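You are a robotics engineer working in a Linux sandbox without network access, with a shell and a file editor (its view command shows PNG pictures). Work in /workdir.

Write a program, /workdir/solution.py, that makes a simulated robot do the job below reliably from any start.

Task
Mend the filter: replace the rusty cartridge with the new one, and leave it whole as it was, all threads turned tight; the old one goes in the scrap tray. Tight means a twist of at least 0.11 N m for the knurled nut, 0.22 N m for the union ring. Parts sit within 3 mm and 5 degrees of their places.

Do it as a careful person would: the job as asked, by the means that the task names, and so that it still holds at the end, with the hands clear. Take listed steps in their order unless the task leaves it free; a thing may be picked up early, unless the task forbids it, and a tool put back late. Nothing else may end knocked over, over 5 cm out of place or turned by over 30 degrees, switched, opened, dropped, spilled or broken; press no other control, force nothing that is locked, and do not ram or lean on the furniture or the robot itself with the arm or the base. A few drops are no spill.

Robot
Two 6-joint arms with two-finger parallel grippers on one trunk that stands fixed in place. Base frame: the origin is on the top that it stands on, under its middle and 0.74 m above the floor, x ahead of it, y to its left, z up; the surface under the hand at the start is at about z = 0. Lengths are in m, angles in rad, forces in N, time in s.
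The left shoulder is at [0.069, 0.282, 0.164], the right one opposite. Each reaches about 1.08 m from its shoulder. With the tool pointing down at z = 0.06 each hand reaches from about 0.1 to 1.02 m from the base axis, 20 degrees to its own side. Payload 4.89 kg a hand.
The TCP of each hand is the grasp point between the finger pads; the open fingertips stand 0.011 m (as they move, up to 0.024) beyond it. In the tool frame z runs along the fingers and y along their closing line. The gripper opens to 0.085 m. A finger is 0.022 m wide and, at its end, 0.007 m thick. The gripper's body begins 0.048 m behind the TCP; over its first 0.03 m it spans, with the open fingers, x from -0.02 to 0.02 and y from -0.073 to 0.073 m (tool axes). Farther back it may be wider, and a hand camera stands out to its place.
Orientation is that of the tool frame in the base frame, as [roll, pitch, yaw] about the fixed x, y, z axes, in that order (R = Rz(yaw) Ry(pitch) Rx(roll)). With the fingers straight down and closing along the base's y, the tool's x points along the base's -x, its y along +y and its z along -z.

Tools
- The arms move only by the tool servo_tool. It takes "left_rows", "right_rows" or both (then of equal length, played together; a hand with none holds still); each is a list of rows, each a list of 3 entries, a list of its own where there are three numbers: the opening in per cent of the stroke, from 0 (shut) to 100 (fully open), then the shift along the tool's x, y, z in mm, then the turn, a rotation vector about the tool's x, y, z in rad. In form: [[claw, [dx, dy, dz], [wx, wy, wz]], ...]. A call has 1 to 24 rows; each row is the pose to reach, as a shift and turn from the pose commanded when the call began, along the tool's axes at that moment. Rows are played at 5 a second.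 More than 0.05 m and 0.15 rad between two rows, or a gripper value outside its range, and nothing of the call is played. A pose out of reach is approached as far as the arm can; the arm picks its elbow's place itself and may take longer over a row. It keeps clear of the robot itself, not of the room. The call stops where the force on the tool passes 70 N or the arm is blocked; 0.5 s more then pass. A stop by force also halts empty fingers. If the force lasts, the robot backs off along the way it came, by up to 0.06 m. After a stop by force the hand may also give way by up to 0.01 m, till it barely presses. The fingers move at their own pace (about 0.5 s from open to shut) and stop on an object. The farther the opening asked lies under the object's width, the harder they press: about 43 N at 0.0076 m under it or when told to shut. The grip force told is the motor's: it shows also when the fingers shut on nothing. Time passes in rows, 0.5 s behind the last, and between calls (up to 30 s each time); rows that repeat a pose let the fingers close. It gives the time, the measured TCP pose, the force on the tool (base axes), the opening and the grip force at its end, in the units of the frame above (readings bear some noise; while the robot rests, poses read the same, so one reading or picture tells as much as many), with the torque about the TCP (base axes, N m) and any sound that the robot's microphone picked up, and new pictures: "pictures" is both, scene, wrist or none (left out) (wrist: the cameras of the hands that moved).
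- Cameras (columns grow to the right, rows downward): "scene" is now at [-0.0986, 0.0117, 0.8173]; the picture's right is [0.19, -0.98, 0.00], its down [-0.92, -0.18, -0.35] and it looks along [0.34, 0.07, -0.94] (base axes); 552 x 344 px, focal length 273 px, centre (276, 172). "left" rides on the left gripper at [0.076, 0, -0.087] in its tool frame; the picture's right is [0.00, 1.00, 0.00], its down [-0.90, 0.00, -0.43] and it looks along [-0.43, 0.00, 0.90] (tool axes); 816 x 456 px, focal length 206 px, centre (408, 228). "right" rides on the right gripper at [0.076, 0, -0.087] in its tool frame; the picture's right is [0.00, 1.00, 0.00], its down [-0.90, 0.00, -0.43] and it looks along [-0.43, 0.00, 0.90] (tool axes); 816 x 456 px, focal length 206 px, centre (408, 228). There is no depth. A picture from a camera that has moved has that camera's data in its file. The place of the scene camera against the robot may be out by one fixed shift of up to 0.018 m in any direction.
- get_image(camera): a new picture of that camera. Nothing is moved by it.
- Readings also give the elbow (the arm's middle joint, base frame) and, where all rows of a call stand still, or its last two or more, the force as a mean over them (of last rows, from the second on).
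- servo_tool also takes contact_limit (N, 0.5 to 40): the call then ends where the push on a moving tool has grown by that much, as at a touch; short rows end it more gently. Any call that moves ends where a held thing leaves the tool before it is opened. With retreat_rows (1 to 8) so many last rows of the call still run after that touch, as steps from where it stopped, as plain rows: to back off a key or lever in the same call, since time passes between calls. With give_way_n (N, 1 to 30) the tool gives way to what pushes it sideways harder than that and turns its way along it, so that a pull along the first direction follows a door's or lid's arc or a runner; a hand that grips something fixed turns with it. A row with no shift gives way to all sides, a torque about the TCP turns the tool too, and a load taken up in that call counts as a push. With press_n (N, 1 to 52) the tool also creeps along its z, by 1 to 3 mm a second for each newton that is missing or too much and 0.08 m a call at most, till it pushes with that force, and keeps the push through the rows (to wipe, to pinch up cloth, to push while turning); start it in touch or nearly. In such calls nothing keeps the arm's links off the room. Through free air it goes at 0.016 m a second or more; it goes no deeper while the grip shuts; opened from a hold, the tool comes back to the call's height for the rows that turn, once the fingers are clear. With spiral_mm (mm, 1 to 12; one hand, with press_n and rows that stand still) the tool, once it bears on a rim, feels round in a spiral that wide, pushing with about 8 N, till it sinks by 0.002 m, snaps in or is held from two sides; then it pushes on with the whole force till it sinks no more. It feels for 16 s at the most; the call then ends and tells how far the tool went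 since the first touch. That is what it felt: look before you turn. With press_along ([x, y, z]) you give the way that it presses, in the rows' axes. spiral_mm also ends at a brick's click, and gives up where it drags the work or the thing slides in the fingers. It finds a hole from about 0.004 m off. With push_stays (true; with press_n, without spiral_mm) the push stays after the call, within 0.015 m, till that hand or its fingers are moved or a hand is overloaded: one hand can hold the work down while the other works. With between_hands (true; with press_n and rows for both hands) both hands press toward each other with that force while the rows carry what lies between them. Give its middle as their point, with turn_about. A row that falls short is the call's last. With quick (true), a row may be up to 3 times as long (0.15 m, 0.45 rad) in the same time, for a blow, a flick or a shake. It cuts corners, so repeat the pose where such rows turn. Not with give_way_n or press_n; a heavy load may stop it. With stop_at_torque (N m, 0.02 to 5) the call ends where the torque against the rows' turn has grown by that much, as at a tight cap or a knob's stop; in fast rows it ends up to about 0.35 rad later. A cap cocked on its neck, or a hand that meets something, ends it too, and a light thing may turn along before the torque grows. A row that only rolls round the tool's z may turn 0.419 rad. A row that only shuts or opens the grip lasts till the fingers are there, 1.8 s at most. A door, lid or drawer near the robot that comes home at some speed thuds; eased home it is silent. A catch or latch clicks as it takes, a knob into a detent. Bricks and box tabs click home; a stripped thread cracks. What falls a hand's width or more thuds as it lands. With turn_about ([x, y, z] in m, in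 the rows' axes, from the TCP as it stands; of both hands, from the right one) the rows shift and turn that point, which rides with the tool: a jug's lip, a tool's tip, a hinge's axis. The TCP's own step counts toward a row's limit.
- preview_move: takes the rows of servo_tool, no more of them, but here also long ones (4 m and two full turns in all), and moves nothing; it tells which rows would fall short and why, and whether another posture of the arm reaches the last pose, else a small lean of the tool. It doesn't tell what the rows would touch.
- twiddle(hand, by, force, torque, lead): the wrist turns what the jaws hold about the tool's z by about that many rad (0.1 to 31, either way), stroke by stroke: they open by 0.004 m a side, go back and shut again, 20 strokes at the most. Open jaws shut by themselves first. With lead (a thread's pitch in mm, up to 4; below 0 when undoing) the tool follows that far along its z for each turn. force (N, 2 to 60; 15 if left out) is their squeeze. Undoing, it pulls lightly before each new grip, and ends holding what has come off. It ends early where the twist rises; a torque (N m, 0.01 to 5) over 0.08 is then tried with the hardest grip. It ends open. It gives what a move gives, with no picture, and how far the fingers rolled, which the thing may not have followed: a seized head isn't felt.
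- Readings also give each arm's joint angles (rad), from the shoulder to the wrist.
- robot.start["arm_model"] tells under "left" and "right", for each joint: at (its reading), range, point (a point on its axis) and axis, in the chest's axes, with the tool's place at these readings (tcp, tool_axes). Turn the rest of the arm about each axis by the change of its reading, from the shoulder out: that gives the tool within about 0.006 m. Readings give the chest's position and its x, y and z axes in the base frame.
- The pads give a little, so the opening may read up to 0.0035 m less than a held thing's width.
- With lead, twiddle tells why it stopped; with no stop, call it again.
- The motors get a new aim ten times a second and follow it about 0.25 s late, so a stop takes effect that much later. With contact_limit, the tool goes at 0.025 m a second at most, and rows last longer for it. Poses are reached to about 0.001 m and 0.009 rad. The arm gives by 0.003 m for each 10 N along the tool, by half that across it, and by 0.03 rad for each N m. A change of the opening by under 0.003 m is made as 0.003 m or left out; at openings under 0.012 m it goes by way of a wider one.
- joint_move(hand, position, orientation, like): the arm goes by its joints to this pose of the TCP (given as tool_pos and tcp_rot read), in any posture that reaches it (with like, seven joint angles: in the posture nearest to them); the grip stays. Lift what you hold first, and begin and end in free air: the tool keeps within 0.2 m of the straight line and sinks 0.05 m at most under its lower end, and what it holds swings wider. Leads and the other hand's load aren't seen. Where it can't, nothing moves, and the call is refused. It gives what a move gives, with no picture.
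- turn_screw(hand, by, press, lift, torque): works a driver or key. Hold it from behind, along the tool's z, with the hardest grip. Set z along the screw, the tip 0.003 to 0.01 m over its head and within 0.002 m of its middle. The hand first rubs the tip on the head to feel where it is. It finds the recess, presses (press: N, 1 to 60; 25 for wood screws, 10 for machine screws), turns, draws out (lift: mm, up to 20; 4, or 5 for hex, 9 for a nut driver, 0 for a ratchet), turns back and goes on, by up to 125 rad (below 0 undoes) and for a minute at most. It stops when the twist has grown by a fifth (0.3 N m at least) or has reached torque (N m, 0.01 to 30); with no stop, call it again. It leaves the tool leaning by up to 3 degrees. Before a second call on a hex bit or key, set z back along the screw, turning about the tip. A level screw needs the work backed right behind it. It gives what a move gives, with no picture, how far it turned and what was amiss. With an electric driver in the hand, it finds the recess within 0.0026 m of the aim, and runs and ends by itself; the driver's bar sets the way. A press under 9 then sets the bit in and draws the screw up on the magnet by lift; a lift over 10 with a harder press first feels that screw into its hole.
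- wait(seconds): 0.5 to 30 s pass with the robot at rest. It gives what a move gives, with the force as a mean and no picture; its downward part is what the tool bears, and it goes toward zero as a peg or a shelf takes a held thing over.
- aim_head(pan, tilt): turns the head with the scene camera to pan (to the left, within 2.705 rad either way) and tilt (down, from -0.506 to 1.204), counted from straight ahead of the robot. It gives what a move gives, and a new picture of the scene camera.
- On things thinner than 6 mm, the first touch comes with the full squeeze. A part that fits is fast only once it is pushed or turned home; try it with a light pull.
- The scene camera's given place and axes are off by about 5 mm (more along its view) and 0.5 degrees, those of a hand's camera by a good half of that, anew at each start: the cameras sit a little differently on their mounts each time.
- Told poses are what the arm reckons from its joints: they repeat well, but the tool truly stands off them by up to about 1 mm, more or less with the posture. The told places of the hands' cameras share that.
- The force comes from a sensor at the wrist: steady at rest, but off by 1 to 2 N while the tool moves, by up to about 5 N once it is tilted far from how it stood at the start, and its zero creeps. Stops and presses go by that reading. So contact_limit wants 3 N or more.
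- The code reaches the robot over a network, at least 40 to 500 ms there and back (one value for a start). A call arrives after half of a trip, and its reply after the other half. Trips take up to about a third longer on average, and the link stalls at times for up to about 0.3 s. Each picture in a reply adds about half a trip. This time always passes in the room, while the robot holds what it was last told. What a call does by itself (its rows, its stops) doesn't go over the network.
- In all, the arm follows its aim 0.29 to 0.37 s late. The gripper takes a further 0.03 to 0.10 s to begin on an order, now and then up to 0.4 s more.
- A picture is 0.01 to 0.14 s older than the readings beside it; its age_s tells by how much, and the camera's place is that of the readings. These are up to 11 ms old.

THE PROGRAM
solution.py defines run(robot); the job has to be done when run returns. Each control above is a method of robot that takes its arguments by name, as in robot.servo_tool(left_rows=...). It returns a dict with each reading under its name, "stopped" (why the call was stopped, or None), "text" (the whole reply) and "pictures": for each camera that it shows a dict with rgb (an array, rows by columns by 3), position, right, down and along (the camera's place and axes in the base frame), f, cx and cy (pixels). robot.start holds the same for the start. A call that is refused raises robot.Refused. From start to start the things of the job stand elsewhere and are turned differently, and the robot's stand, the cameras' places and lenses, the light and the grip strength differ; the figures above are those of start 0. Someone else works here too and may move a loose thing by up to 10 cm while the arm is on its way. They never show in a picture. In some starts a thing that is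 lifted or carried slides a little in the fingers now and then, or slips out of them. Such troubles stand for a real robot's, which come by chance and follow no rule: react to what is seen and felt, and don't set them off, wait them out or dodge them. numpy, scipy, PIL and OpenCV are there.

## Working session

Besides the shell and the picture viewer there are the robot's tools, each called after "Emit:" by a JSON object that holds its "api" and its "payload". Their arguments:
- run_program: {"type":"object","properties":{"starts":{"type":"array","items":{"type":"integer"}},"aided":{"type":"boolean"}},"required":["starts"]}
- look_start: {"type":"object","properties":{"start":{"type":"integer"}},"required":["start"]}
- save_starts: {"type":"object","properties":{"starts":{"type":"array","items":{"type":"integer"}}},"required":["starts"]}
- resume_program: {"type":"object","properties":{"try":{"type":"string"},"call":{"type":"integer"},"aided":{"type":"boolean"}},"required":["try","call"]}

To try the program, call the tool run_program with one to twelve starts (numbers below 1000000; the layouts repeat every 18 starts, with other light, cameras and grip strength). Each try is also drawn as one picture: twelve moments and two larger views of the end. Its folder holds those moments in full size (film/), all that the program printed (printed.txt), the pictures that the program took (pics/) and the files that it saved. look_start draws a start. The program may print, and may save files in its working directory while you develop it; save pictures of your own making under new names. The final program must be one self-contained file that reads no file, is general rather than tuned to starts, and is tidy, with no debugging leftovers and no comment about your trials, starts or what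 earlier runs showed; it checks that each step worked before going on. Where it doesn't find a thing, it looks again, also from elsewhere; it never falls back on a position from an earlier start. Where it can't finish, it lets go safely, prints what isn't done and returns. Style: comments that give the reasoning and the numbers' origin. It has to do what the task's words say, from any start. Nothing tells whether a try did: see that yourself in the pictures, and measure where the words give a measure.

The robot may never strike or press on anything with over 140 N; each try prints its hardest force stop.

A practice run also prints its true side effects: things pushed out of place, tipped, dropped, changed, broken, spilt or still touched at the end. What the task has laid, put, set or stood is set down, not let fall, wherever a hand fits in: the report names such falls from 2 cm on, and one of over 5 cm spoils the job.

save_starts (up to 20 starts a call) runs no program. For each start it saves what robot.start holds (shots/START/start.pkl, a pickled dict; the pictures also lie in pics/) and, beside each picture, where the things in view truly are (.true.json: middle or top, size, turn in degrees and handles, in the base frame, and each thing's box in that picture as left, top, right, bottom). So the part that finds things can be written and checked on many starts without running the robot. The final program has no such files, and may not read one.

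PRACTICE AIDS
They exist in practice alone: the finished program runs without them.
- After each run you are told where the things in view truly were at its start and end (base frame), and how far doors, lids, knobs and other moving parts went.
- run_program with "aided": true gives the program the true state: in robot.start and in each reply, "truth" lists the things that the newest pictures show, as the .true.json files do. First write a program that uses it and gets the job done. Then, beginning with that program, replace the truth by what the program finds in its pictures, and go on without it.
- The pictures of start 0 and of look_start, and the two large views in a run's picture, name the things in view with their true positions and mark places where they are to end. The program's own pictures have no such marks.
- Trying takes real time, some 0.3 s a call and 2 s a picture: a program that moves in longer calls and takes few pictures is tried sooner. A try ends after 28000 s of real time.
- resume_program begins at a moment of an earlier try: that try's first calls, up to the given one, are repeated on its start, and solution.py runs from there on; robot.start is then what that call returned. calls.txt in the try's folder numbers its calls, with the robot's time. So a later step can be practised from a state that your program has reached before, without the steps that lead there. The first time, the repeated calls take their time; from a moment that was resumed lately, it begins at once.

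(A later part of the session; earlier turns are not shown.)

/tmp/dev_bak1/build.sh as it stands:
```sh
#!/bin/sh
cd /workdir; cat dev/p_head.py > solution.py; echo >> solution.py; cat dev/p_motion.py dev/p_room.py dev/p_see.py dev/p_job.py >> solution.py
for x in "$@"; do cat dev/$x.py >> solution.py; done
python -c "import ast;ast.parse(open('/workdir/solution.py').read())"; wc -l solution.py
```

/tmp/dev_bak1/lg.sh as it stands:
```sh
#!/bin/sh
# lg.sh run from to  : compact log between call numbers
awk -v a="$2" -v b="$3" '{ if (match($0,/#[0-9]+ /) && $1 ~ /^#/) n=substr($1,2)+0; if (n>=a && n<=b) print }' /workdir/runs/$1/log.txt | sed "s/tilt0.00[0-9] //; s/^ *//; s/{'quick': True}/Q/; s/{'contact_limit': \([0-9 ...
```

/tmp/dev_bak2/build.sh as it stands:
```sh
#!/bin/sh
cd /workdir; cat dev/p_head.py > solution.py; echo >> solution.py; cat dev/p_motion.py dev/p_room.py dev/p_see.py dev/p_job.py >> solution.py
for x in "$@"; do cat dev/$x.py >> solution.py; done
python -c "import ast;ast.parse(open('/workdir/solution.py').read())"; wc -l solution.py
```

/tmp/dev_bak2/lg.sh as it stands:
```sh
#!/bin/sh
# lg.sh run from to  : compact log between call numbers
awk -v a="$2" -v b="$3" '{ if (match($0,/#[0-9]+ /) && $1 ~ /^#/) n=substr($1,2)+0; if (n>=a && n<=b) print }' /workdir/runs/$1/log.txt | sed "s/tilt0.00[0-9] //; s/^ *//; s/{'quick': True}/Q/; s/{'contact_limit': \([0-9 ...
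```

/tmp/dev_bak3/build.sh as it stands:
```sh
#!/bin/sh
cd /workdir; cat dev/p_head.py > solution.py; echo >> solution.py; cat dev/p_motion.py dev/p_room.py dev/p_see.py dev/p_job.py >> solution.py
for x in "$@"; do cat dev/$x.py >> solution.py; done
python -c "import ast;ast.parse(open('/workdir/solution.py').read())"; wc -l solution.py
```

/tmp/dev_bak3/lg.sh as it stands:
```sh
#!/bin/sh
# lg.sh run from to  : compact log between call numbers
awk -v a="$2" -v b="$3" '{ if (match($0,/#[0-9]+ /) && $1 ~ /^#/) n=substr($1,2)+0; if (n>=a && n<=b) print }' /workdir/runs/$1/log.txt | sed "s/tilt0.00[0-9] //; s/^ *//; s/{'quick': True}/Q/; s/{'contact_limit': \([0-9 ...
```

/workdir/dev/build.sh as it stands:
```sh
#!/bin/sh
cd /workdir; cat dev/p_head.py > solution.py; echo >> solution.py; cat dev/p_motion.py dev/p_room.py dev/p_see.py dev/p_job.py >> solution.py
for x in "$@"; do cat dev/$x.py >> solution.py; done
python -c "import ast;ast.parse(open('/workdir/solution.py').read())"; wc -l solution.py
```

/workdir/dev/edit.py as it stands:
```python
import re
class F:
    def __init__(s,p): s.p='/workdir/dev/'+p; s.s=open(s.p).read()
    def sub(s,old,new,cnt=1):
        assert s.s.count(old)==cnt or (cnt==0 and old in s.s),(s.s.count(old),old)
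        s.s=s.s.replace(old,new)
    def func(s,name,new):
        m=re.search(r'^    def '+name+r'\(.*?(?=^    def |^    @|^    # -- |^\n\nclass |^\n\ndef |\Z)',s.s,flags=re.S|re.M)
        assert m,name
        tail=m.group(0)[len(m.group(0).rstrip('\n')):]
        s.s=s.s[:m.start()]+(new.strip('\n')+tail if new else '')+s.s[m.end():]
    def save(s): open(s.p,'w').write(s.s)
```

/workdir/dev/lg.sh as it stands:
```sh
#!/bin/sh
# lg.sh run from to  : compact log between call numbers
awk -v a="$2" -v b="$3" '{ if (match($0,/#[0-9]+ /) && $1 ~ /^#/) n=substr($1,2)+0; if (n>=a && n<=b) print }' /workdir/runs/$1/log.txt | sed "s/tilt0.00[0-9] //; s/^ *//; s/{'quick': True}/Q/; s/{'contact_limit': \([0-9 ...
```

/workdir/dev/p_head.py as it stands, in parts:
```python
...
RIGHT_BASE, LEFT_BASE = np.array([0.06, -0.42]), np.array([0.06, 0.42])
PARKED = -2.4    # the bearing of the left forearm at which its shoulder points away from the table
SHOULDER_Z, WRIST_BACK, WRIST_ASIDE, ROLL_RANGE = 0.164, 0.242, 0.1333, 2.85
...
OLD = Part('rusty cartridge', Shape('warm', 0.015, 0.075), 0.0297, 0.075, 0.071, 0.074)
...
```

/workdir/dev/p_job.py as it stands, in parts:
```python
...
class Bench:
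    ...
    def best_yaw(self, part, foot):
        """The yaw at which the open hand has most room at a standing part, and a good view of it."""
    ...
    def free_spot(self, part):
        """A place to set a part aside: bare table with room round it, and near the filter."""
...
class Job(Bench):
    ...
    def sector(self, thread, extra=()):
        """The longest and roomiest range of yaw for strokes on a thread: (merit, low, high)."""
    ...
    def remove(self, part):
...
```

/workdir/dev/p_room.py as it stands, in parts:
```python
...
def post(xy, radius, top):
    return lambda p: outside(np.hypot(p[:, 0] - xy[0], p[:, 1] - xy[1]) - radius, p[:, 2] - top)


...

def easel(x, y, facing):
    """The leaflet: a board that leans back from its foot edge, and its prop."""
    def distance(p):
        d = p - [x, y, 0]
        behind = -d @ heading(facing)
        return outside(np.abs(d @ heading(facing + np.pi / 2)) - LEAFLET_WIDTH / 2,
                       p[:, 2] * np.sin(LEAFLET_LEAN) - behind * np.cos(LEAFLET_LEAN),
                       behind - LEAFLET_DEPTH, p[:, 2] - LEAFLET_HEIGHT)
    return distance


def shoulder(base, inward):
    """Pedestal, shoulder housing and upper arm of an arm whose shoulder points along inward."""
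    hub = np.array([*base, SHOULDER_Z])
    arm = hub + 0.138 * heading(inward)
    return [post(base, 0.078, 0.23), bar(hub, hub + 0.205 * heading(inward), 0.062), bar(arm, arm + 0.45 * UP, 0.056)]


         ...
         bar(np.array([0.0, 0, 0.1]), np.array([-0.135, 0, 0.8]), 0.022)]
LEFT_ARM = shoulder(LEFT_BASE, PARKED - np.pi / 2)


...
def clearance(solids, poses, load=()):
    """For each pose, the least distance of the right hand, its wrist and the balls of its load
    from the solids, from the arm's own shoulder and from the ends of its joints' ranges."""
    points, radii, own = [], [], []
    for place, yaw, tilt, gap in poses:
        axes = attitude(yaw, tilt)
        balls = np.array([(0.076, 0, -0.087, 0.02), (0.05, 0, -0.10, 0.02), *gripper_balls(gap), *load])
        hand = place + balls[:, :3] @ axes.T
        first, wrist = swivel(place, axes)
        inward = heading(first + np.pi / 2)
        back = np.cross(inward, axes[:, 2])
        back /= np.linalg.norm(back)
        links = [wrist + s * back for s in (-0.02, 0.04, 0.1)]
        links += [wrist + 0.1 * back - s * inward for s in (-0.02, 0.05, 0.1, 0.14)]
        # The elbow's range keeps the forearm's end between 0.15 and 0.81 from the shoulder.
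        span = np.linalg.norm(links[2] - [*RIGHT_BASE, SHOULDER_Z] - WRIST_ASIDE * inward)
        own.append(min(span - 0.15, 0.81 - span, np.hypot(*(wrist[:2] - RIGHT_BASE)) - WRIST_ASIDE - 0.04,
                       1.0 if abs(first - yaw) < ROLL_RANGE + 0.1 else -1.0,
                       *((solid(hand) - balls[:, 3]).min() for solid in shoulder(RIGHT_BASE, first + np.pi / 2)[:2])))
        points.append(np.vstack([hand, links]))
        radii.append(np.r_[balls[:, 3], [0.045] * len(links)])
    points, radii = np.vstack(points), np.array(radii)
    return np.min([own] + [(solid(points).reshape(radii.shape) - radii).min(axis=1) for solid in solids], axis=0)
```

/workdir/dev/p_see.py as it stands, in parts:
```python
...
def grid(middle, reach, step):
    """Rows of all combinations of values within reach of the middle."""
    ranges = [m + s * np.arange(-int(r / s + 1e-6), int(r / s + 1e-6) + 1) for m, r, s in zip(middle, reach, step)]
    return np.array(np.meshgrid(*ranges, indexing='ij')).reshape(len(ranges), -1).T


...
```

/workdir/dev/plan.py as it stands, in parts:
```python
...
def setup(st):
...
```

```bash
cd /workdir/dev && python - <<'E'
from edit import F
f=F('p_room.py')
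f.sub('''def easel(''','''def from_line(point, a, b):
    """The distance of a point from the line between a and b."""
    return np.linalg.norm(point - a - np.clip((point - a) @ (b - a) / ((b - a) @ (b - a)), 0, 1) * (b - a))


def easel(''')
f.sub('''LEFT_ARM = shoulder(LEFT_BASE, PARKED - np.pi / 2)
''','''# The robot keeps its hand 0.035 off the other arm's pedestal.
LEFT_ARM = shoulder(LEFT_BASE, PARKED - np.pi / 2) + [post(LEFT_BASE, 0.113, 0.265)]
''')
f.sub('''    points, radii, own = [], [], []
''','''    points, radii, own = [], [], []
    hub = np.array([*RIGHT_BASE, SHOULDER_Z])
''')
f.sub('''        # The elbow's range keeps the forearm's end between 0.15 and 0.81 from the shoulder.
        span = np.linalg.norm(links[2] - [*RIGHT_BASE, SHOULDER_Z] - WRIST_ASIDE * inward)
        own.append(min(span - 0.15, 0.81 - span, np.hypot(*(wrist[:2] - RIGHT_BASE)) - WRIST_ASIDE - 0.04,
                       1.0 if abs(first - yaw) < ROLL_RANGE + 0.1 else -1.0,
                       *((solid(hand) - balls[:, 3]).min() for solid in shoulder(RIGHT_BASE, first + np.pi / 2)[:2])))
''','''        # As preview_move tells: the arm stretches to 0.81, and it keeps its wrist 0.205 from its
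        # pedestal's axis, its gripper 0.156 and its camera 0.108 from its shoulder's.
        shoulder_end = hub + WRIST_ASIDE * inward
        own.append(min(0.81 - np.linalg.norm(links[2] - shoulder_end), from_line(links[2], hub * [1, 1, 0], hub) - 0.205,
                       from_line(place - 0.05 * axes[:, 2], hub, shoulder_end) - 0.156,
                       from_line(hand[0], hub, shoulder_end) - 0.108,
                       np.hypot(*(wrist[:2] - RIGHT_BASE)) - WRIST_ASIDE - 0.04,
                       1.0 if abs(first - yaw) < ROLL_RANGE + 0.1 else -1.0))
''')
f.save()
E
cd ..; dev/build.sh; cd /tmp; python - <<'E' | head -40
from pv3 import *
sol=S.TRUNK+S.LEFT_ARM
a=S.clearance(sol,STOP); b=S.clearance(sol,OK)
print('stops',np.percentile(a,[0,10,50,90,97,99,100]).round(3),(a>0.01).sum(),len(a)); print('ok',np.percentile(b,[0,1,5,20]).round(3))
for j in np.argsort(-a)[:8]: p=STOP[j]; print(p.place.round(3),np.round(p[1:],2),a[j].round(3))
E
cd /workdir; python - <<'E' | head -30
import sys; sys.path.insert(0,'/workdir/dev')
from plan import *
for st in range(18):
    j,m=setup(st); sec=j.sector(S.RING_THREAD); o=f'{st} ring {sec[1]:.2f}-{sec[2]:.2f}'
    for p in (S.BOWL,S.NUT,S.DISC):
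        j.seated.remove(p); f=j.free_spot(p); j.places[p]=(f,S.UP); o+=f' {np.round(f[:2],2)}'
    j.seated.clear(); o+=' rooms '+' '.join(f'{1000*j.best_yaw(p,j.places[p][0])[1]:.0f}' for p in j.places)
    turn=S.Rotation.from_euler('z',j.tray[2]).as_matrix()
    def merit(foot): return (j.sector(S.RING_THREAD,[S.post(foot,S.OLD.shape.radius,S.OLD.height+S.TRAY_FLOOR)])[0]+20*min(j.best_yaw(S.OLD,foot)[1],0.015)-np.linalg.norm(foot[:2]-j.tray[:2]))
    f=max([*j.tray[:2],S.TRAY_FLOOR]+S.grid([0,0,0],[.033,.023,0],[.033,.023,1])@turn.T,key=merit)
    print(o,'tray',(f[:2]-j.tray[:2]).round(3),round(1000*j.best_yaw(S.OLD,f)[1]))
E
```

```text
1324 solution.py
stops [-0.039 -0.008 -0.001  0.001  0.007  0.015  0.038] 11 562
ok [-0.056 -0.02   0.     0.024]
[0.019 0.177 0.154] [-0.05  0.87  0.08] 0.038
[ 0.2   -0.269  0.284] [2.19 0.87 0.06] 0.021
[ 0.127 -0.226  0.292] [-0.78 -0.78  0.03] 0.02
[ 0.21  -0.278  0.285] [-1.13 -0.78  0.08] 0.02
[ 0.149 -0.233  0.282] [-0.74 -0.78  0.08] 0.019
[ 0.27  -0.387  0.273] [1.54 0.87 0.03] 0.018
[ 0.248 -0.295  0.268] [1.82 0.87 0.03] 0.013
[ 0.229 -0.277  0.269] [-1.24 -0.78  0.03] 0.013
0 ring 1.32-2.54 [0.07 0.14] [0.15 0.02] [ 0.37 -0.16] rooms 63 18 28 52 tray [0. 0.] 37
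1 ring 1.55-2.72 [0.07 0.16] [0.31 0.2 ] [ 0.33 -0.12] rooms 28 31 42 73 tray [ 0.039 -0.008] 32
2 ring 1.37-2.60 [0.29 0.  ] [0.07 0.16] [0.31 0.12] rooms 44 92 22 27 tray [0. 0.] 39
3 ring 0.97-2.19 [0.17 0.  ] [0.07 0.16] [ 0.39 -0.06] rooms 28 29 22 30 tray [0. 0.] 37
4 ring 0.92-1.86 [0.07 0.2 ] [0.19 0.26] [ 0.31 -0.14] rooms 27 62 39 54 tray [0. 0.] 42
5 ring 1.40-2.62 [0.19 0.22] [ 0.19 -0.1 ] [0.07 0.16] rooms 27 72 54 22 tray [0.023 0.   ] 15
6 ring 2.07-2.72 [0.31 0.  ] [0.07 0.16] [0.31 0.1 ] rooms 25 51 22 33 tray [0. 0.] 43
7 ring 1.77-2.71 [0.21 0.14] [0.21 0.26] [ 0.29 -0.2 ] rooms 28 47 26 48 tray [0. 0.] 25
8 ring 0.97-2.19 [0.27 0.  ] [0.07 0.16] [ 0.37 -0.08] rooms 29 91 22 41 tray [0. 0.] 37
9 ring 0.97-1.72 [0.25 0.  ] [0.07 0.16] [ 0.37 -0.08] rooms 26 88 22 52 tray [0. 0.] 37
10 ring 1.72-2.72 [ 0.19 -0.02] [ 0.37 -0.08] [0.27 0.04] rooms 27 49 56 27 tray [0. 0.] 37
11 ring 1.40-2.62 [0.19 0.22] [ 0.19 -0.1 ] [0.07 0.16] rooms 32 72 41 22 tray [0.023 0.   ] 15
12 ring 1.08-2.31 [ 0.35 -0.14] [0.29 0.24] [0.17 0.02] rooms 18 75 30 29 tray [0. 0.] 37
13 ring 1.04-2.27 [0.21 0.26] [0.07 0.2 ] [0.29 0.2 ] rooms 54 52 43 26 tray [0. 0.] 24
14 ring 1.14-2.37 [0.17 0.  ] [0.07 0.16] [ 0.41 -0.04] rooms 27 29 22 37 tray [0. 0.] 37
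15 ring 1.49-2.72 [ 0.27 -0.16] [0.29 0.24] [0.29 0.16] rooms 19 95 36 30 tray [ 0.002 -0.023] 36
16 ring 1.57-2.80 [ 0.31 -0.06] [0.27 0.06] [0.25 0.16] rooms 4 96 28 30 tray [0. 0.] 32
17 ring 0.92-1.57 [0.21 0.26] [0.07 0.2 ] [0.31 0.16] rooms 29 52 43 27 tray [0. 0.] 38
```

```bash
cd /workdir && python dev/mkdrop.py "{3:'bowl',4:'bowl',5:'bowl',6:'bowl',15:'bowl',10:'rusty',11:'rusty',0:'new',12:'new',7:'nut',13:'nut',16:'nut'}" 350 0 && dev/build.sh shim droptest
```

```text
1495 solution.py
```

Emit:
{"api": "run_program", "payload": {"starts": [3,4,5,6,15,10,11,0,12,7,13,16], "aided": true}}

```text
start 3: the program ran to its end; ended at 636 s after 343 calls; force stops 0; side effects: sf bowl was dropped, not set down; picture: runs/023_start3/film.png
truly, at the start (base frame, m): new cartridge middle [0.277, -0.047, 0.038], turned -71.0 degrees; end disc middle [0.19, 0.15, 0.15], turned -90.0 degrees; filter bowl middle [0.19, 0.15, 0.122], turned -90.0 degrees; knurled nut middle [0.19, 0.15, 0.161], turned -90.0 degrees; union ring middle [0.19, 0.15, 0.065], turned -90.0 degrees; rusty cartridge middle [0.19, 0.15, 0.109], turned -90.0 degrees; scrap tray top [0.21, -0.18, 0.004], turned -90.0 degrees; leaflet middle [0.409, 0.264, 0.133], turned -109.0 degrees
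truly, at the end (base frame, m): new cartridge middle [0.277, -0.047, 0.038], turned -71.0 degrees; end disc middle [0.19, 0.15, 0.15], turned -90.0 degrees; filter bowl middle [0.112, 0.309, 0.026], turned -79.0 degrees; knurled nut middle [0.19, 0.15, 0.161], turned -90.0 degrees; union ring middle [0.079, 0.302, 0.03], turned 106.0 degrees; rusty cartridge middle [0.19, 0.15, 0.109], turned -90.0 degrees; scrap tray top [0.21, -0.18, 0.004], turned -90.0 degrees; leaflet middle [0.409, 0.264, 0.133], turned -109.0 degrees; scrap tray middle [0.21, -0.18, 0.013], turned -90.0 degrees
#93 bowl fell [32 180 56] tilt 0 ring [33 180 9] 0 -> 23s  180 9] 0 
#112 bowl fell [34 191 56] tilt 0 ring [34 191 9] 0 -> 21s  191 9] 0 
#128 bowl fell [48 185 25] tilt 95 ring [95 176 29] 90 -> 150s  186 9] 0 ['#149 the bowl has slipped from the fingers.', '#171 the bowl has slipped from the fingers.']
#214 bowl fell [70 182 56] tilt 0 ring [70 182 9] 0 -> 20s  182 9] 0 
#231 bowl fell [69 183 56] tilt 0 ring [69 183 9] 0 -> 19s  183 9] 0 
#247 bowl fell [69 182 56] tilt 0 ring [69 182 9] 0 -> 23s  182 9] 0 
#343 STUCK too many setbacks [112 309 26] tilt 96 ring [79 302 30] 90 ['#276 the hand fell short of its goal.', '#285 the hand fell short of its goal.', '#295 the hand fell short of its goal.', '#304 the hand fell short of its goal.', '#314 the hand fell short of its goal.', '#324 the hand fell short of its goal.', '#334 the hand fell short of its goal.', '#343 the hand fell short of its goal.']
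end #343 t=636

start 4: the program ran to its end; ended at 403 s after 210 calls; force stops 0; side effects: sf ring is still touched; picture: runs/023_start4/film.png
truly, at the start (base frame, m): new cartridge middle [0.257, 0.015, 0.038], turned -138.0 degrees; end disc middle [0.19, 0.1, 0.15], turned -90.0 degrees; filter bowl middle [0.19, 0.1, 0.122], turned -90.0 degrees; knurled nut middle [0.19, 0.1, 0.161], turned -90.0 degrees; union ring middle [0.19, 0.1, 0.065], turned -90.0 degrees; rusty cartridge middle [0.19, 0.1, 0.109], turned -90.0 degrees; scrap tray top [0.137, -0.104, 0.004], turned 2.0 degrees; leaflet middle [0.412, 0.178, 0.133], turned -85.0 degrees
truly, at the end (base frame, m): new cartridge middle [0.257, 0.015, 0.038], turned -138.0 degrees; end disc middle [0.19, 0.1, 0.15], turned -90.0 degrees; filter bowl middle [0.031, 0.081, 0.025], turned 44.0 degrees; knurled nut middle [0.19, 0.1, 0.161], turned -90.0 degrees; union ring middle [0.067, 0.045, 0.029], turned 48.0 degrees; rusty cartridge middle [0.19, 0.1, 0.109], turned -90.0 degrees; scrap tray top [0.137, -0.104, 0.004], turned 2.0 degrees; scrap tray middle [0.137, -0.104, 0.013], turned 2.0 degrees; leaflet middle [0.412, 0.178, 0.133], turned -85.0 degrees
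#210 STUCK too many setbacks [31 81 25] tilt 94 ring [67 45 29] 90 ['#127 the hand fell short of its goal.', '#131 the hand fell short of its goal.', '#144 the hand fell short of its goal.', '#160 the fingers did not close on the bowl.', '#176 the fingers did not close on the bowl.', '#190 the hand fell short of its goal.', '#194 the hand fell short of its goal.', '#210 the fingers did not close on the bowl.']
end #210 t=403

start 5: the program ran to its end; ended at 598 s after 319 calls; force stops 0; side effects: none; picture: runs/023_start5/film.png
truly, at the start (base frame, m): new cartridge middle [0.054, -0.092, 0.038], turned 110.0 degrees; end disc middle [0.19, 0.05, 0.15], turned -90.0 degrees; filter bowl middle [0.19, 0.05, 0.122], turned -90.0 degrees; knurled nut middle [0.19, 0.05, 0.161], turned -90.0 degrees; union ring middle [0.19, 0.05, 0.065], turned -90.0 degrees; rusty cartridge middle [0.19, 0.05, 0.109], turned -90.0 degrees; scrap tray top [0.21, -0.28, 0.004], turned -90.0 degrees; leaflet middle [0.505, 0.078, 0.133], turned -75.0 degrees
truly, at the end (base frame, m): new cartridge middle [0.054, -0.092, 0.038], turned 110.0 degrees; end disc middle [0.19, 0.05, 0.15], turned -90.0 degrees; filter bowl middle [0.19, 0.22, 0.056], turned -29.0 degrees; knurled nut middle [0.19, 0.05, 0.161], turned -90.0 degrees; union ring middle [0.19, 0.22, 0.009], turned 40.0 degrees; rusty cartridge middle [0.19, 0.05, 0.109], turned -90.0 degrees; scrap tray top [0.21, -0.28, 0.004], turned -90.0 degrees; leaflet middle [0.505, 0.078, 0.133], turned -75.0 degrees
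#94 bowl fell [190 172 26] tilt 96 ring [190 143 30] 103 -> 392s  223 9] 0 ['#137 the hand fell short of its goal.', '#189 the hand fell short of its goal.', '#245 the hand fell short of its goal.']
end #319 t=598

start 6: the program ran to its end; ended at 819 s after 450 calls; force stops 0; side effects: sf bowl was dropped, not set down; picture: runs/023_start6/film.png
truly, at the start (base frame, m): new cartridge middle [0.196, -0.003, 0.038], turned -21.0 degrees; end disc middle [0.19, 0.15, 0.15], turned -90.0 degrees; filter bowl middle [0.19, 0.15, 0.122], turned -90.0 degrees; knurled nut middle [0.19, 0.15, 0.161], turned -90.0 degrees; union ring middle [0.19, 0.15, 0.065], turned -90.0 degrees; rusty cartridge middle [0.19, 0.15, 0.109], turned -90.0 degrees; scrap tray top [0.165, -0.129, 0.004], turned 158.0 degrees; leaflet middle [0.479, 0.144, 0.133], turned -71.0 degrees
truly, at the end (base frame, m): new cartridge middle [0.196, -0.003, 0.038], turned -21.0 degrees; end disc middle [0.19, 0.15, 0.15], turned -90.0 degrees; filter bowl middle [0.1, 0.165, 0.03], turned -93.0 degrees; knurled nut middle [0.19, 0.15, 0.161], turned -90.0 degrees; union ring middle [0.155, 0.157, 0.04], turned -99.0 degrees; rusty cartridge middle [0.19, 0.15, 0.109], turned -90.0 degrees; scrap tray top [0.165, -0.129, 0.004], turned 158.0 degrees; leaflet middle [0.479, 0.144, 0.133], turned -71.0 degrees; scrap tray middle [0.165, -0.129, 0.013], turned 158.0 degrees
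#136 bowl fell [45 167 25] tilt 94 ring [93 165 29] 90 -> 214s  187 9] 0 ['#150 the hand fell short of its goal.', '#168 the fingers did not close on the bowl.', '#183 the hand fell short of its goal.', '#201 the fingers did not close on the bowl.']
#260 bowl fell [26 186 56] tilt 0 ring [26 186 9] 0 -> 13s  186 9] 0 
#274 bowl fell [26 185 56] tilt 0 ring [26 185 9] 0 -> 14s  185 9] 0 
#289 bowl fell [24 176 56] tilt 0 ring [24 176 9] 0 -> 18s  176 9] 0 
#450 STUCK too many setbacks [100 165 30] tilt 100 ring [155 157 40] 98 ['#324 the fingers did not close on the bowl.', '#342 the fingers did not close on the bowl.', '#360 the fingers did not close on the bowl.', '#378 the fingers did not close on the bowl.', '#396 the fingers did not close on the bowl.', '#414 the fingers did not close on the bowl.', '#432 the fingers did not close on the bowl.', '#450 the fingers did not close on the bowl.']
end #450 t=819

start 15: the program ran to its end; ended at 602 s after 303 calls; force stops 0; side effects: none; picture: runs/023_start15/film.png
truly, at the start (base frame, m): new cartridge middle [0.078, 0.138, 0.038], turned -15.0 degrees; end disc middle [0.19, 0.15, 0.15], turned -90.0 degrees; filter bowl middle [0.19, 0.15, 0.122], turned -90.0 degrees; knurled nut middle [0.19, 0.15, 0.161], turned -90.0 degrees; union ring middle [0.19, 0.15, 0.065], turned -90.0 degrees; rusty cartridge middle [0.19, 0.15, 0.109], turned -90.0 degrees; scrap tray top [0.246, 0.006, 0.004], turned 5.0 degrees; leaflet middle [0.489, 0.049, 0.133], turned -83.0 degrees; scrap tray middle [0.246, 0.006, 0.013], turned 5.0 degrees
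truly, at the end (base frame, m): new cartridge middle [0.078, 0.138, 0.038], turned -15.0 degrees; end disc middle [0.19, 0.15, 0.15], turned -90.0 degrees; filter bowl middle [0.263, 0.028, 0.039], turned -162.0 degrees; knurled nut middle [0.19, 0.15, 0.161], turned -90.0 degrees; union ring middle [0.244, 0.063, 0.05], turned -178.0 degrees; rusty cartridge middle [0.19, 0.15, 0.109], turned -90.0 degrees; scrap tray top [0.247, 0.002, 0.004], turned 6.0 degrees; scrap tray middle [0.247, 0.002, 0.013], turned 6.0 degrees; leaflet middle [0.493, 0.049, 0.133], turned -84.0 degrees
#89 bowl fell [358 127 25] tilt 95 ring [368 76 29] 90 -> 124s -155 9] 0 ['#105 the hand met something on its way to the bowl.']
#303 STUCK too many setbacks [263 28 39] tilt 107 ring [244 63 50] 110 ['#178 the fingers did not close on the bowl.', '#196 the fingers did not close on the bowl.', '#214 the fingers did not close on the bowl.', '#232 the fingers did not close on the bowl.', '#249 the fingers did not close on the bowl.', '#267 the fingers did not close on the bowl.', '#285 the fingers did not close on the bowl.', '#303 the fingers did not close on the bowl.']
end #303 t=602

start 10: the program ran to its end; ended at 723 s after 369 calls; force stops 0; side effects: none; picture: runs/023_start10/film.png
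truly, at the start (base frame, m): new cartridge middle [0.118, 0.159, 0.038], turned -134.0 degrees; end disc middle [0.19, 0.15, 0.15], turned -90.0 degrees; filter bowl middle [0.19, 0.15, 0.122], turned -90.0 degrees; knurled nut middle [0.19, 0.15, 0.161], turned -90.0 degrees; union ring middle [0.19, 0.15, 0.065], turned -90.0 degrees; rusty cartridge middle [0.19, 0.15, 0.109], turned -90.0 degrees; scrap tray top [0.21, -0.18, 0.004], turned -90.0 degrees; leaflet middle [0.453, 0.218, 0.133], turned -93.0 degrees
truly, at the end (base frame, m): new cartridge middle [0.118, 0.159, 0.038], turned -134.0 degrees; filter bowl middle [0.251, 0.0, 0.056], turned -82.0 degrees; knurled nut middle [0.03, 0.218, 0.006], turned -101.0 degrees; union ring middle [0.251, -0.001, 0.009], turned -18.0 degrees; rusty cartridge middle [0.149, 0.019, 0.038], turned -142.0 degrees; scrap tray top [0.21, -0.18, 0.004], turned -90.0 degrees; scrap tray middle [0.21, -0.18, 0.013], turned -90.0 degrees; leaflet middle [0.453, 0.218, 0.133], turned -93.0 degrees
#167 rusty fell [56 61 15] tilt 90 -> 137s 8] tilt 0 
#242 rusty fell [152 9 38] tilt 0 -> 36s 8] tilt 0 
#266 rusty fell [117 103 20] tilt 98 -> 139s  tilt 180 
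#347 rusty fell [151 32 38] tilt 180 -> 22s  tilt 180 
end #369 t=723

start 11: the program ran to its end; ended at 852 s after 445 calls; force stops 0; side effects: sf spent was dropped, not set down; picture: runs/023_start11/film.png
truly, at the start (base frame, m): new cartridge middle [0.067, -0.095, 0.038], turned -63.0 degrees; end disc middle [0.19, 0.05, 0.15], turned -90.0 degrees; filter bowl middle [0.19, 0.05, 0.122], turned -90.0 degrees; knurled nut middle [0.19, 0.05, 0.161], turned -90.0 degrees; union ring middle [0.19, 0.05, 0.065], turned -90.0 degrees; rusty cartridge middle [0.19, 0.05, 0.109], turned -90.0 degrees; scrap tray top [0.21, -0.28, 0.004], turned -90.0 degrees; leaflet middle [0.441, -0.028, 0.133], turned -74.0 degrees
truly, at the end (base frame, m): new cartridge middle [0.067, -0.095, 0.038], turned -63.0 degrees; end disc middle [0.07, 0.161, 0.005], turned -94.0 degrees; filter bowl middle [0.19, 0.221, 0.056], turned -93.0 degrees; knurled nut middle [0.19, -0.1, 0.006], turned -86.0 degrees; union ring middle [0.191, 0.221, 0.009], turned -44.0 degrees; rusty cartridge middle [0.27, -0.078, 0.038], turned -44.0 degrees; scrap tray top [0.21, -0.28, 0.004], turned -90.0 degrees; leaflet middle [0.458, -0.025, 0.133], turned -76.0 degrees; scrap tray middle [0.21, -0.28, 0.013], turned -90.0 degrees
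#152 rusty fell [228 -167 15] tilt 90 -> 60s 8] tilt 0 
#191 rusty fell [336 -171 15] tilt 90 -> 95s  tilt 180 
#248 rusty fell [265 -63 15] tilt 90 -> 65s  tilt 180 
#290 rusty fell [266 -70 38] tilt 180 -> 17s  tilt 180 
#304 rusty fell [269 -70 38] tilt 180 -> 21s  tilt 180 
#320 rusty fell [315 13 15] tilt 90 -> 219s  tilt 180 ['#335 the hand met something on its way to the rusty cart', '#352 the hand met something on its way to the rusty cart', '#367 the hand met something on its way to the rusty cart', '#383 the hand met something on its way to the rusty cart']
end #445 t=852

start 0: the program ran to its end; ended at 536 s after 278 calls; force stops 0; side effects: none; picture: runs/023_start0/film.png
truly, at the start (base frame, m): new cartridge middle [0.227, -0.025, 0.038], turned -11.0 degrees; end disc middle [0.19, 0.15, 0.15], turned -90.0 degrees; filter bowl middle [0.19, 0.15, 0.122], turned -90.0 degrees; knurled nut middle [0.19, 0.15, 0.161], turned -90.0 degrees; union ring middle [0.19, 0.15, 0.065], turned -90.0 degrees; rusty cartridge middle [0.19, 0.15, 0.109], turned -90.0 degrees; scrap tray top [0.21, -0.18, 0.004], turned -90.0 degrees; leaflet middle [0.436, 0.163, 0.133], turned -87.0 degrees
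truly, at the end (base frame, m): new cartridge middle [0.05, 0.159, 0.038], turned -70.0 degrees; end disc middle [0.19, 0.15, 0.15], turned -90.0 degrees; filter bowl middle [0.19, 0.15, 0.122], turned -90.0 degrees; knurled nut middle [0.19, 0.15, 0.161], turned -90.0 degrees; union ring middle [0.19, 0.15, 0.065], turned -90.0 degrees; rusty cartridge middle [0.19, 0.15, 0.109], turned -90.0 degrees; scrap tray top [0.21, -0.18, 0.004], turned -90.0 degrees; leaflet middle [0.436, 0.163, 0.133], turned -87.0 degrees; scrap tray middle [0.21, -0.18, 0.013], turned -90.0 degrees
#27 new fell [217 26 38] tilt 0 -> 17s 8] tilt 0 
#43 new fell [268 46 15] tilt 90 -> 206s 8] tilt 0 ['#81 the hand fell short of its goal.']
#145 new fell [43 169 38] tilt 0 -> 20s 8] tilt 0 
#160 new fell [43 170 38] tilt 0 -> 23s 8] tilt 0 
#178 new fell [60 155 15] tilt 90 -> 191s  tilt 180 ['#215 the new cartridge has slipped from the fingers.']
end #278 t=536

start 12: the program ran to its end; ended at 455 s after 220 calls; force stops 0; side effects: none; picture: runs/023_start12/film.png
truly, at the start (base frame, m): new cartridge middle [0.048, 0.163, 0.038], turned -155.0 degrees; end disc middle [0.19, 0.15, 0.15], turned -90.0 degrees; filter bowl middle [0.19, 0.15, 0.122], turned -90.0 degrees; knurled nut middle [0.19, 0.15, 0.161], turned -90.0 degrees; union ring middle [0.19, 0.15, 0.065], turned -90.0 degrees; rusty cartridge middle [0.19, 0.15, 0.109], turned -90.0 degrees; scrap tray top [0.169, -0.105, 0.004], turned 91.0 degrees; leaflet middle [0.447, 0.17, 0.133], turned -106.0 degrees
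truly, at the end (base frame, m): new cartridge middle [0.049, 0.18, 0.038], turned 144.0 degrees; end disc middle [0.19, 0.15, 0.15], turned -90.0 degrees; filter bowl middle [0.19, 0.15, 0.122], turned -90.0 degrees; knurled nut middle [0.19, 0.15, 0.161], turned -90.0 degrees; union ring middle [0.19, 0.15, 0.065], turned -90.0 degrees; rusty cartridge middle [0.19, 0.15, 0.109], turned -90.0 degrees; scrap tray top [0.169, -0.105, 0.004], turned 91.0 degrees; scrap tray middle [0.169, -0.105, 0.013], turned 91.0 degrees; leaflet middle [0.447, 0.17, 0.133], turned -106.0 degrees
#27 new fell [76 115 15] tilt 90 -> 120s  tilt 180 
#85 new fell [94 162 15] tilt 90 -> 72s  tilt 180 
#122 new fell [41 175 38] tilt 180 -> 25s  tilt 180 
#137 new fell [42 175 38] tilt 180 -> 29s  tilt 180 
#155 new fell [59 117 15] tilt 90 -> 124s 8] tilt 0 
end #220 t=455

start 7: the program ran to its end; ended at 695 s after 407 calls; force stops 0; side effects: sf spent was dropped, not set down; picture: runs/023_start7/film.png
truly, at the start (base frame, m): new cartridge middle [0.121, 0.226, 0.038], turned -33.0 degrees; end disc middle [0.09, 0.15, 0.15], turned -90.0 degrees; filter bowl middle [0.09, 0.15, 0.122], turned -90.0 degrees; knurled nut middle [0.09, 0.15, 0.161], turned -90.0 degrees; union ring middle [0.09, 0.15, 0.065], turned -90.0 degrees; rusty cartridge middle [0.09, 0.15, 0.109], turned -90.0 degrees; scrap tray top [0.153, -0.035, 0.004], turned -167.0 degrees; leaflet middle [0.397, 0.116, 0.133], turned -90.0 degrees
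truly, at the end (base frame, m): new cartridge middle [0.121, 0.226, 0.038], turned -33.0 degrees; end disc middle [-0.111, 0.405, 0.005], turned -150.0 degrees; filter bowl middle [0.236, 0.151, 0.056], turned -96.0 degrees; knurled nut middle [0.21, 0.259, 0.006], turned -120.0 degrees; union ring middle [0.235, 0.151, 0.009], turned -59.0 degrees; rusty cartridge middle [0.09, 0.15, 0.109], turned -53.0 degrees; scrap tray top [0.153, -0.035, 0.004], turned -167.0 degrees; leaflet middle [0.397, 0.116, 0.133], turned -90.0 degrees; scrap tray middle [0.153, -0.035, 0.013], turned -167.0 degrees
#155 nut fell [162 210 6] tilt 0 -> 58s 6] tilt 0 
#193 nut fell [189 204 6] tilt 0 -> 52s 6] tilt 0 
#232 nut fell [191 303 6] tilt 0 -> 20s 6] tilt 0 
#248 nut fell [191 306 6] tilt 0 -> 20s 6] tilt 0 
#264 nut fell [187 301 6] tilt 0 -> 25s 7] tilt 0 
#284 nut fell [175 153 6] tilt 180 -> 46s  tilt 180 
#317 nut fell [251 296 6] tilt 0 -> 18s 6] tilt 1 
#332 nut fell [170 242 6] tilt 180 -> 16s  tilt 180 
#346 nut fell [186 150 6] tilt 0 -> 85s 6] tilt 0 ['#362 the hand met something on its way to the knurled nu', '#365 a move was refused (row 1 steps farther than a row ']
end #406 t=695

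start 13: the program ran to its end; ended at 886 s after 501 calls; force stops 2, the hardest at 70 N; side effects: sf spent is still touched; picture: runs/023_start13/film.png
truly, at the start (base frame, m): new cartridge middle [0.216, -0.094, 0.038], turned 38.0 degrees; end disc middle [0.19, 0.1, 0.15], turned -90.0 degrees; filter bowl middle [0.19, 0.1, 0.122], turned -90.0 degrees; knurled nut middle [0.19, 0.1, 0.161], turned -90.0 degrees; union ring middle [0.19, 0.1, 0.065], turned -90.0 degrees; rusty cartridge middle [0.19, 0.1, 0.109], turned -90.0 degrees; scrap tray top [0.21, -0.23, 0.004], turned -90.0 degrees; leaflet middle [0.434, 0.057, 0.133], turned -106.0 degrees
truly, at the end (base frame, m): new cartridge middle [0.216, -0.094, 0.038], turned 38.0 degrees; end disc middle [0.19, 0.1, 0.152], turned -12.0 degrees; filter bowl middle [0.049, 0.179, 0.056], turned -95.0 degrees; knurled nut middle [0.135, 0.365, 0.006], turned -38.0 degrees; union ring middle [0.05, 0.179, 0.009], turned -42.0 degrees; rusty cartridge middle [0.191, 0.102, 0.11], turned 42.0 degrees; scrap tray top [0.21, -0.23, 0.004], turned -90.0 degrees; leaflet middle [0.434, 0.057, 0.133], turned -106.0 degrees; scrap tray middle [0.21, -0.23, 0.013], turned -90.0 degrees
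#132 nut fell [192 261 6] tilt 180 -> 20s  tilt 180 
#148 nut fell [195 341 6] tilt 180 -> 47s  tilt 180 
#180 nut fell [-32 342 6] tilt 180 -> 105s  tilt 180 ['#192 the hand fell short of its goal.', '#205 the hand fell short of its goal.']
#241 nut fell [170 273 6] tilt 180 -> 20s  tilt 180 
#257 nut fell [171 276 6] tilt 180 -> 21s  tilt 180 
#273 nut fell [177 411 6] tilt 0 -> 54s 6] tilt 0 ['#286 the hand fell short of its goal.']
#309 nut fell [184 242 6] tilt 0 -> 20s 6] tilt 0 
#325 nut fell [184 242 6] tilt 0 -> 19s 6] tilt 1 
#501 STUCK too many setbacks [135 365 6] tilt 180 ['#372 the hand met something on its way to the knurled nu', '#403 the hand fell short of its goal.', '#404 the arm was stopped (stopped in row 2 (right hand):', '#436 the hand met something on its way to the knurled nu', '#467 the hand fell short of its goal.', '#468 the hand fell short of its goal.', '#469 the arm was stopped (stopped in row 2 (right hand):', '#501 the hand met something on its way to the knurled nu']
end #501 t=886

start 16: the program ran to its end; ended at 671 s after 361 calls; force stops 0; side effects: none; picture: runs/023_start16/film.png
truly, at the start (base frame, m): new cartridge middle [0.077, 0.067, 0.038], turned 69.0 degrees; end disc middle [0.14, 0.15, 0.15], turned -90.0 degrees; filter bowl middle [0.14, 0.15, 0.122], turned -90.0 degrees; knurled nut middle [0.14, 0.15, 0.161], turned -90.0 degrees; union ring middle [0.14, 0.15, 0.065], turned -90.0 degrees; rusty cartridge middle [0.14, 0.15, 0.109], turned -90.0 degrees; scrap tray top [0.13, -0.077, 0.004], turned 83.0 degrees; leaflet middle [0.394, 0.267, 0.133], turned -69.0 degrees; scrap tray middle [0.13, -0.077, 0.013], turned 83.0 degrees
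truly, at the end (base frame, m): new cartridge middle [0.077, 0.067, 0.038], turned 69.0 degrees; end disc middle [0.14, 0.15, 0.151], turned -90.0 degrees; filter bowl middle [0.31, -0.059, 0.056], turned -88.0 degrees; knurled nut middle [0.27, 0.059, 0.006], turned -158.0 degrees; union ring middle [0.31, -0.059, 0.009], turned -50.0 degrees; rusty cartridge middle [0.14, 0.15, 0.109], turned -90.0 degrees; scrap tray top [0.13, -0.077, 0.004], turned 83.0 degrees; scrap tray middle [0.13, -0.077, 0.013], turned 83.0 degrees; leaflet middle [0.394, 0.267, 0.133], turned -69.0 degrees
#135 nut fell [246 81 6] tilt 0 -> 20s 6] tilt 0 
#151 nut fell [269 103 6] tilt 180 -> 22s  tilt 180 
#167 nut fell [270 103 6] tilt 180 -> 19s  tilt 180 
#183 nut fell [273 105 6] tilt 180 -> 23s  tilt 180 
#203 nut fell [274 112 6] tilt 180 -> 19s  tilt 180 
#219 nut fell [274 111 6] tilt 180 -> 22s  tilt 179 
#237 nut fell [202 131 6] tilt 180 -> 70s  tilt 180 
#278 nut fell [274 120 12] tilt 90 -> 97s  tilt 180 
#337 nut fell [274 46 6] tilt 180 -> 23s  tilt 180 
end #361 t=671
```

```bash
cd /workdir; dev/lg.sh 023_start7 358 406 150 | grep -v 'picture\|^locate\|^on_filter\|^score\|^= bowl\|^= new' | head -70
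```

```text
#358 t618.4 r6 Q p[186.8 149.6 219.8] yaw-2.805 w60.3/0 F[0.1 -0.2 -0.5] Tz-0.030 
= knurled nut [186.0 149.8 6.0] 0.75  err [-0.0 -0.2 0.0] (truth#359 tilt 0)
leaning_grip(knurled nut) -> (([182.1 153.6 28.5],-0.7854,0.3927,0.0445),0.3927,0) cpu0.7
#360 t623.8 r15 Q p[181.8 153.2 109.0] yaw-0.783 tilt0.391 w44.5/0 F[0.7 -1.4 0.3] Tz-0.010 
#361 t629.4 r24 CL5 p[182.9 154.0 37.6] yaw-0.783 tilt0.391 w44.5/0 F[1.0 -1.3 -0.2] Tz0.000 
#362 t630.5 r3 CL5 p[182.8 154.3 37.0] yaw-0.783 tilt0.393 w44.5/0 F[0.5 -1.3 0.0] Tz-0.010 STOP3 changed by as much as was asked; the commanded pose 
!! Setback the hand met something on its way to the knurled nut
>> Setback: the hand met something on its way to the knurled nut.
recover()
#363 t631.8 r2  p[182.4 153.2 37.0] yaw-0.785 tilt0.391 w85.3/0 F[0.8 -1.4 -0.4] Tz-0.040 
#364 t633.1 r3  p[173.6 166.7 99.6] yaw-0.766 tilt0.365 w84.5/0 F[17.2 -6.9 -3.0] Tz0.670 
#365 t634.8 r5  p[159.2 172.5 250.7] yaw-0.807 tilt0.424 w85.3/0 F[0.7 -1.6 -1.2] Tz-0.040  heard: thud
REFUSED servo_tool row 1 steps farther than a row can; nothing moved {'right_rows': [[99.99999999999999, [0.0, 0.0, 0.0], [0.009102535215031982, 0.162
!! Setback a move was refused (row 1 steps farther than a row can; nothing moved)
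>> Setback: a move was refused (row 1 steps farther than a row can; nothing moved).
recover()
#366 t636.0 r2  p[159.5 172.3 250.4] yaw-0.808 tilt0.395 w85.3/0 F[0.6 -1.2 -0.7] Tz0.000 
#367 t637.3 r3  p[145.3 186.6 313.7] yaw-0.807 tilt0.389 w85.3/0 F[0.8 -1.3 -1.2] Tz-0.030 
#368 t638.2 r1  p[144.8 187.5 313.6] yaw-0.808 tilt0.391 w85.3/0 F[0.6 -1.6 -1.3] Tz-0.030 
#369 t639.6 r3  p[145.3 187.2 313.9] yaw-0.808 w85.3/0 F[-0.1 -0.6 -0.5] Tz-0.020 
take_stock()
#370 t641.9 r8 Q p[90.0 150.1 239.5] yaw1.573 w60.3/0 F[-0.2 -0.5 -0.1] Tz-0.020 
= end disc [210.8 141.4 17.5] 0.67 LYING [0.91 0.24 0.34] err [321.8 -263.6 12.5] (truth#371 tilt 180)
= knurled nut [187.4 149.2 6.0] 1.00  err [1.4 -0.8 0.0] (truth#371 tilt 0)
#372 t646.0 r11 Q p[239.9 -80.4 339.9] yaw0.001 w60.3/0 F[-0.2 0.5 -0.7] Tz-0.020 
= end disc [210.7 152.3 17.0] 0.76 LYING [-0.97 0.26 0.00] err [321.7 -252.7 12.0] (truth#373 tilt 180)
fetch(knurled nut)
stand_clear(knurled nut)
#374 t649.1 r7 Q p[188.2 149.6 219.8] yaw-1.236 w60.3/0 F[0.3 -0.2 -0.9] Tz0.000 
#376 t651.1 r6 Q p[187.0 149.1 220.0] yaw0.335 w60.3/0 F[-0.4 -0.6 -0.4] Tz-0.020 
#378 t653.2 r6 Q p[187.9 149.1 219.7] yaw1.908 w60.3/0 F[0.1 -0.5 -0.6] Tz-0.030 
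#380 t655.3 r6 Q p[187.4 149.0 219.5] yaw-2.807 w60.3/0 F[-0.5 -0.3 0.0] Tz-0.010 
= knurled nut [185.8 149.9 6.0] 0.75  err [-0.2 -0.1 0.0] (truth#381 tilt 0)
leaning_grip(knurled nut) -> (([185.8 149.9 26.1],0.5236,0.0000,0.0445),0.0000,0) 
#382 t659.5 r13 Q p[186.2 150.4 106.4] yaw0.528 w44.5/0 F[-0.5 -0.5 -0.6] Tz0.000 
#383 t665.0 r24 CL5 p[185.6 150.1 35.3] yaw0.528 w44.5/0 F[-0.6 -0.7 -0.3] Tz-0.010 
#384 t666.3 r3 CL5 p[186.3 150.7 28.6] yaw0.519 w44.5/0 F[0.4 -0.9 4.2] Tz-0.040 
#385 t667.4 r2  p[186.7 150.6 28.4] yaw0.526 tilt0.010 w22.9/30 F[1.9 1.2 10.3] Tz0.060 
#386 t668.5 r2  p[184.9 148.6 63.5] yaw0.524 w22.9/30 F[-0.5 -0.6 -1.5] Tz-0.020 
free_spot(knurled nut) -> [210.0 260.0 0.0] 
#387 t671.1 r9 Q p[210.4 260.4 59.4] yaw0.919 w22.9/29 F[-0.2 0.1 -0.6] Tz0.010 
lower([210.0 260.0 0.0])
#388 t673.7 r11 CL4 p[210.8 260.2 28.1] yaw0.919 w22.9/30 F[0.0 0.4 -0.1] Tz-0.010 STOP10 changed by as much as was asked; the commanded pose now lies
#389 t675.0 r2  p[210.8 260.2 28.1] yaw0.919 w44.7/0 F[-0.0 0.2 -0.9] Tz-0.020 
#390 t676.1 r2  p[210.8 260.2 28.0] yaw0.919 w58.8/0 F[0.1 0.2 -0.7] Tz-0.010 
#391 t678.5 r8  p[210.3 259.9 250.3] yaw0.919 w58.8/0 F[-0.4 -0.1 -0.5] Tz-0.010 
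#392 t679.6 r1  p[211.0 261.4 250.2] yaw0.919 w58.8/0 F[0.2 -0.4 -0.5] Tz-0.010 
#393 t681.4 r5 Q p[210.0 260.4 86.0] yaw0.976 w44.7/0 F[0.0 -0.2 -0.7] Tz0.000 
= knurled nut [209.6 259.2 6.0] 1.00  err [-0.4 0.2 0.0] (truth#394 tilt 0)
#395 t684.7 r4 CL5 p[209.6 259.2 26.2] yaw0.976 w44.7/0 F[-0.3 -1.0 -0.5] Tz0.000 
= knurled nut [210.2 260.0 6.0] 1.00  err [0.2 1.0 0.0] (truth#396 tilt 0)
#397 t685.8 r1  p[210.0 260.4 26.5] yaw0.976 w44.7/0 F[-0.4 -1.4 -0.7] Tz0.000 
#398 t686.9 r2  p[210.9 259.8 26.2] yaw0.967 w22.9/29 F[-0.4 -0.5 -0.3] Tz0.000 
slide(knurled nut)
slide -> 0.0013 
#400 t688.0 r1  p[209.8 259.5 55.9] yaw0.967 w22.9/29 F[-0.5 -0.2 -0.5] Tz-0.020 
set_aside(knurled nut)
free_spot(knurled nut) -> [210.0 260.0 0.0] 
#401 t689.0 r1 Q p[209.9 259.7 71.2] yaw0.967 w22.9/29 F[-0.5 -0.8 -1.6] Tz-0.020 
lower([210.0 260.0 0.0])
#403 t692.4 r14 CL4 p[210.3 260.2 25.8] yaw0.967 w22.9/29 F[-0.8 -0.2 0.1] Tz-0.010 STOP14 changed by as much as was asked; the commanded pose now lie
leave_standing(knurled nut, [210.0 260.0 0.0])
#404 t693.7 r2  p[210.3 260.2 25.7] yaw0.967 w44.7/0 F[-0.8 -0.2 -0.4] Tz0.000 
#406 t695.2 r3  p[210.0 260.0 106.0] yaw0.976 w44.7/0 F[-0.7 -0.1 -0.9] Tz-0.010 
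= knurled nut [209.7 260.3 6.0] 1.00  err [-0.3 1.3 0.0] (truth#406 tilt 0)
```

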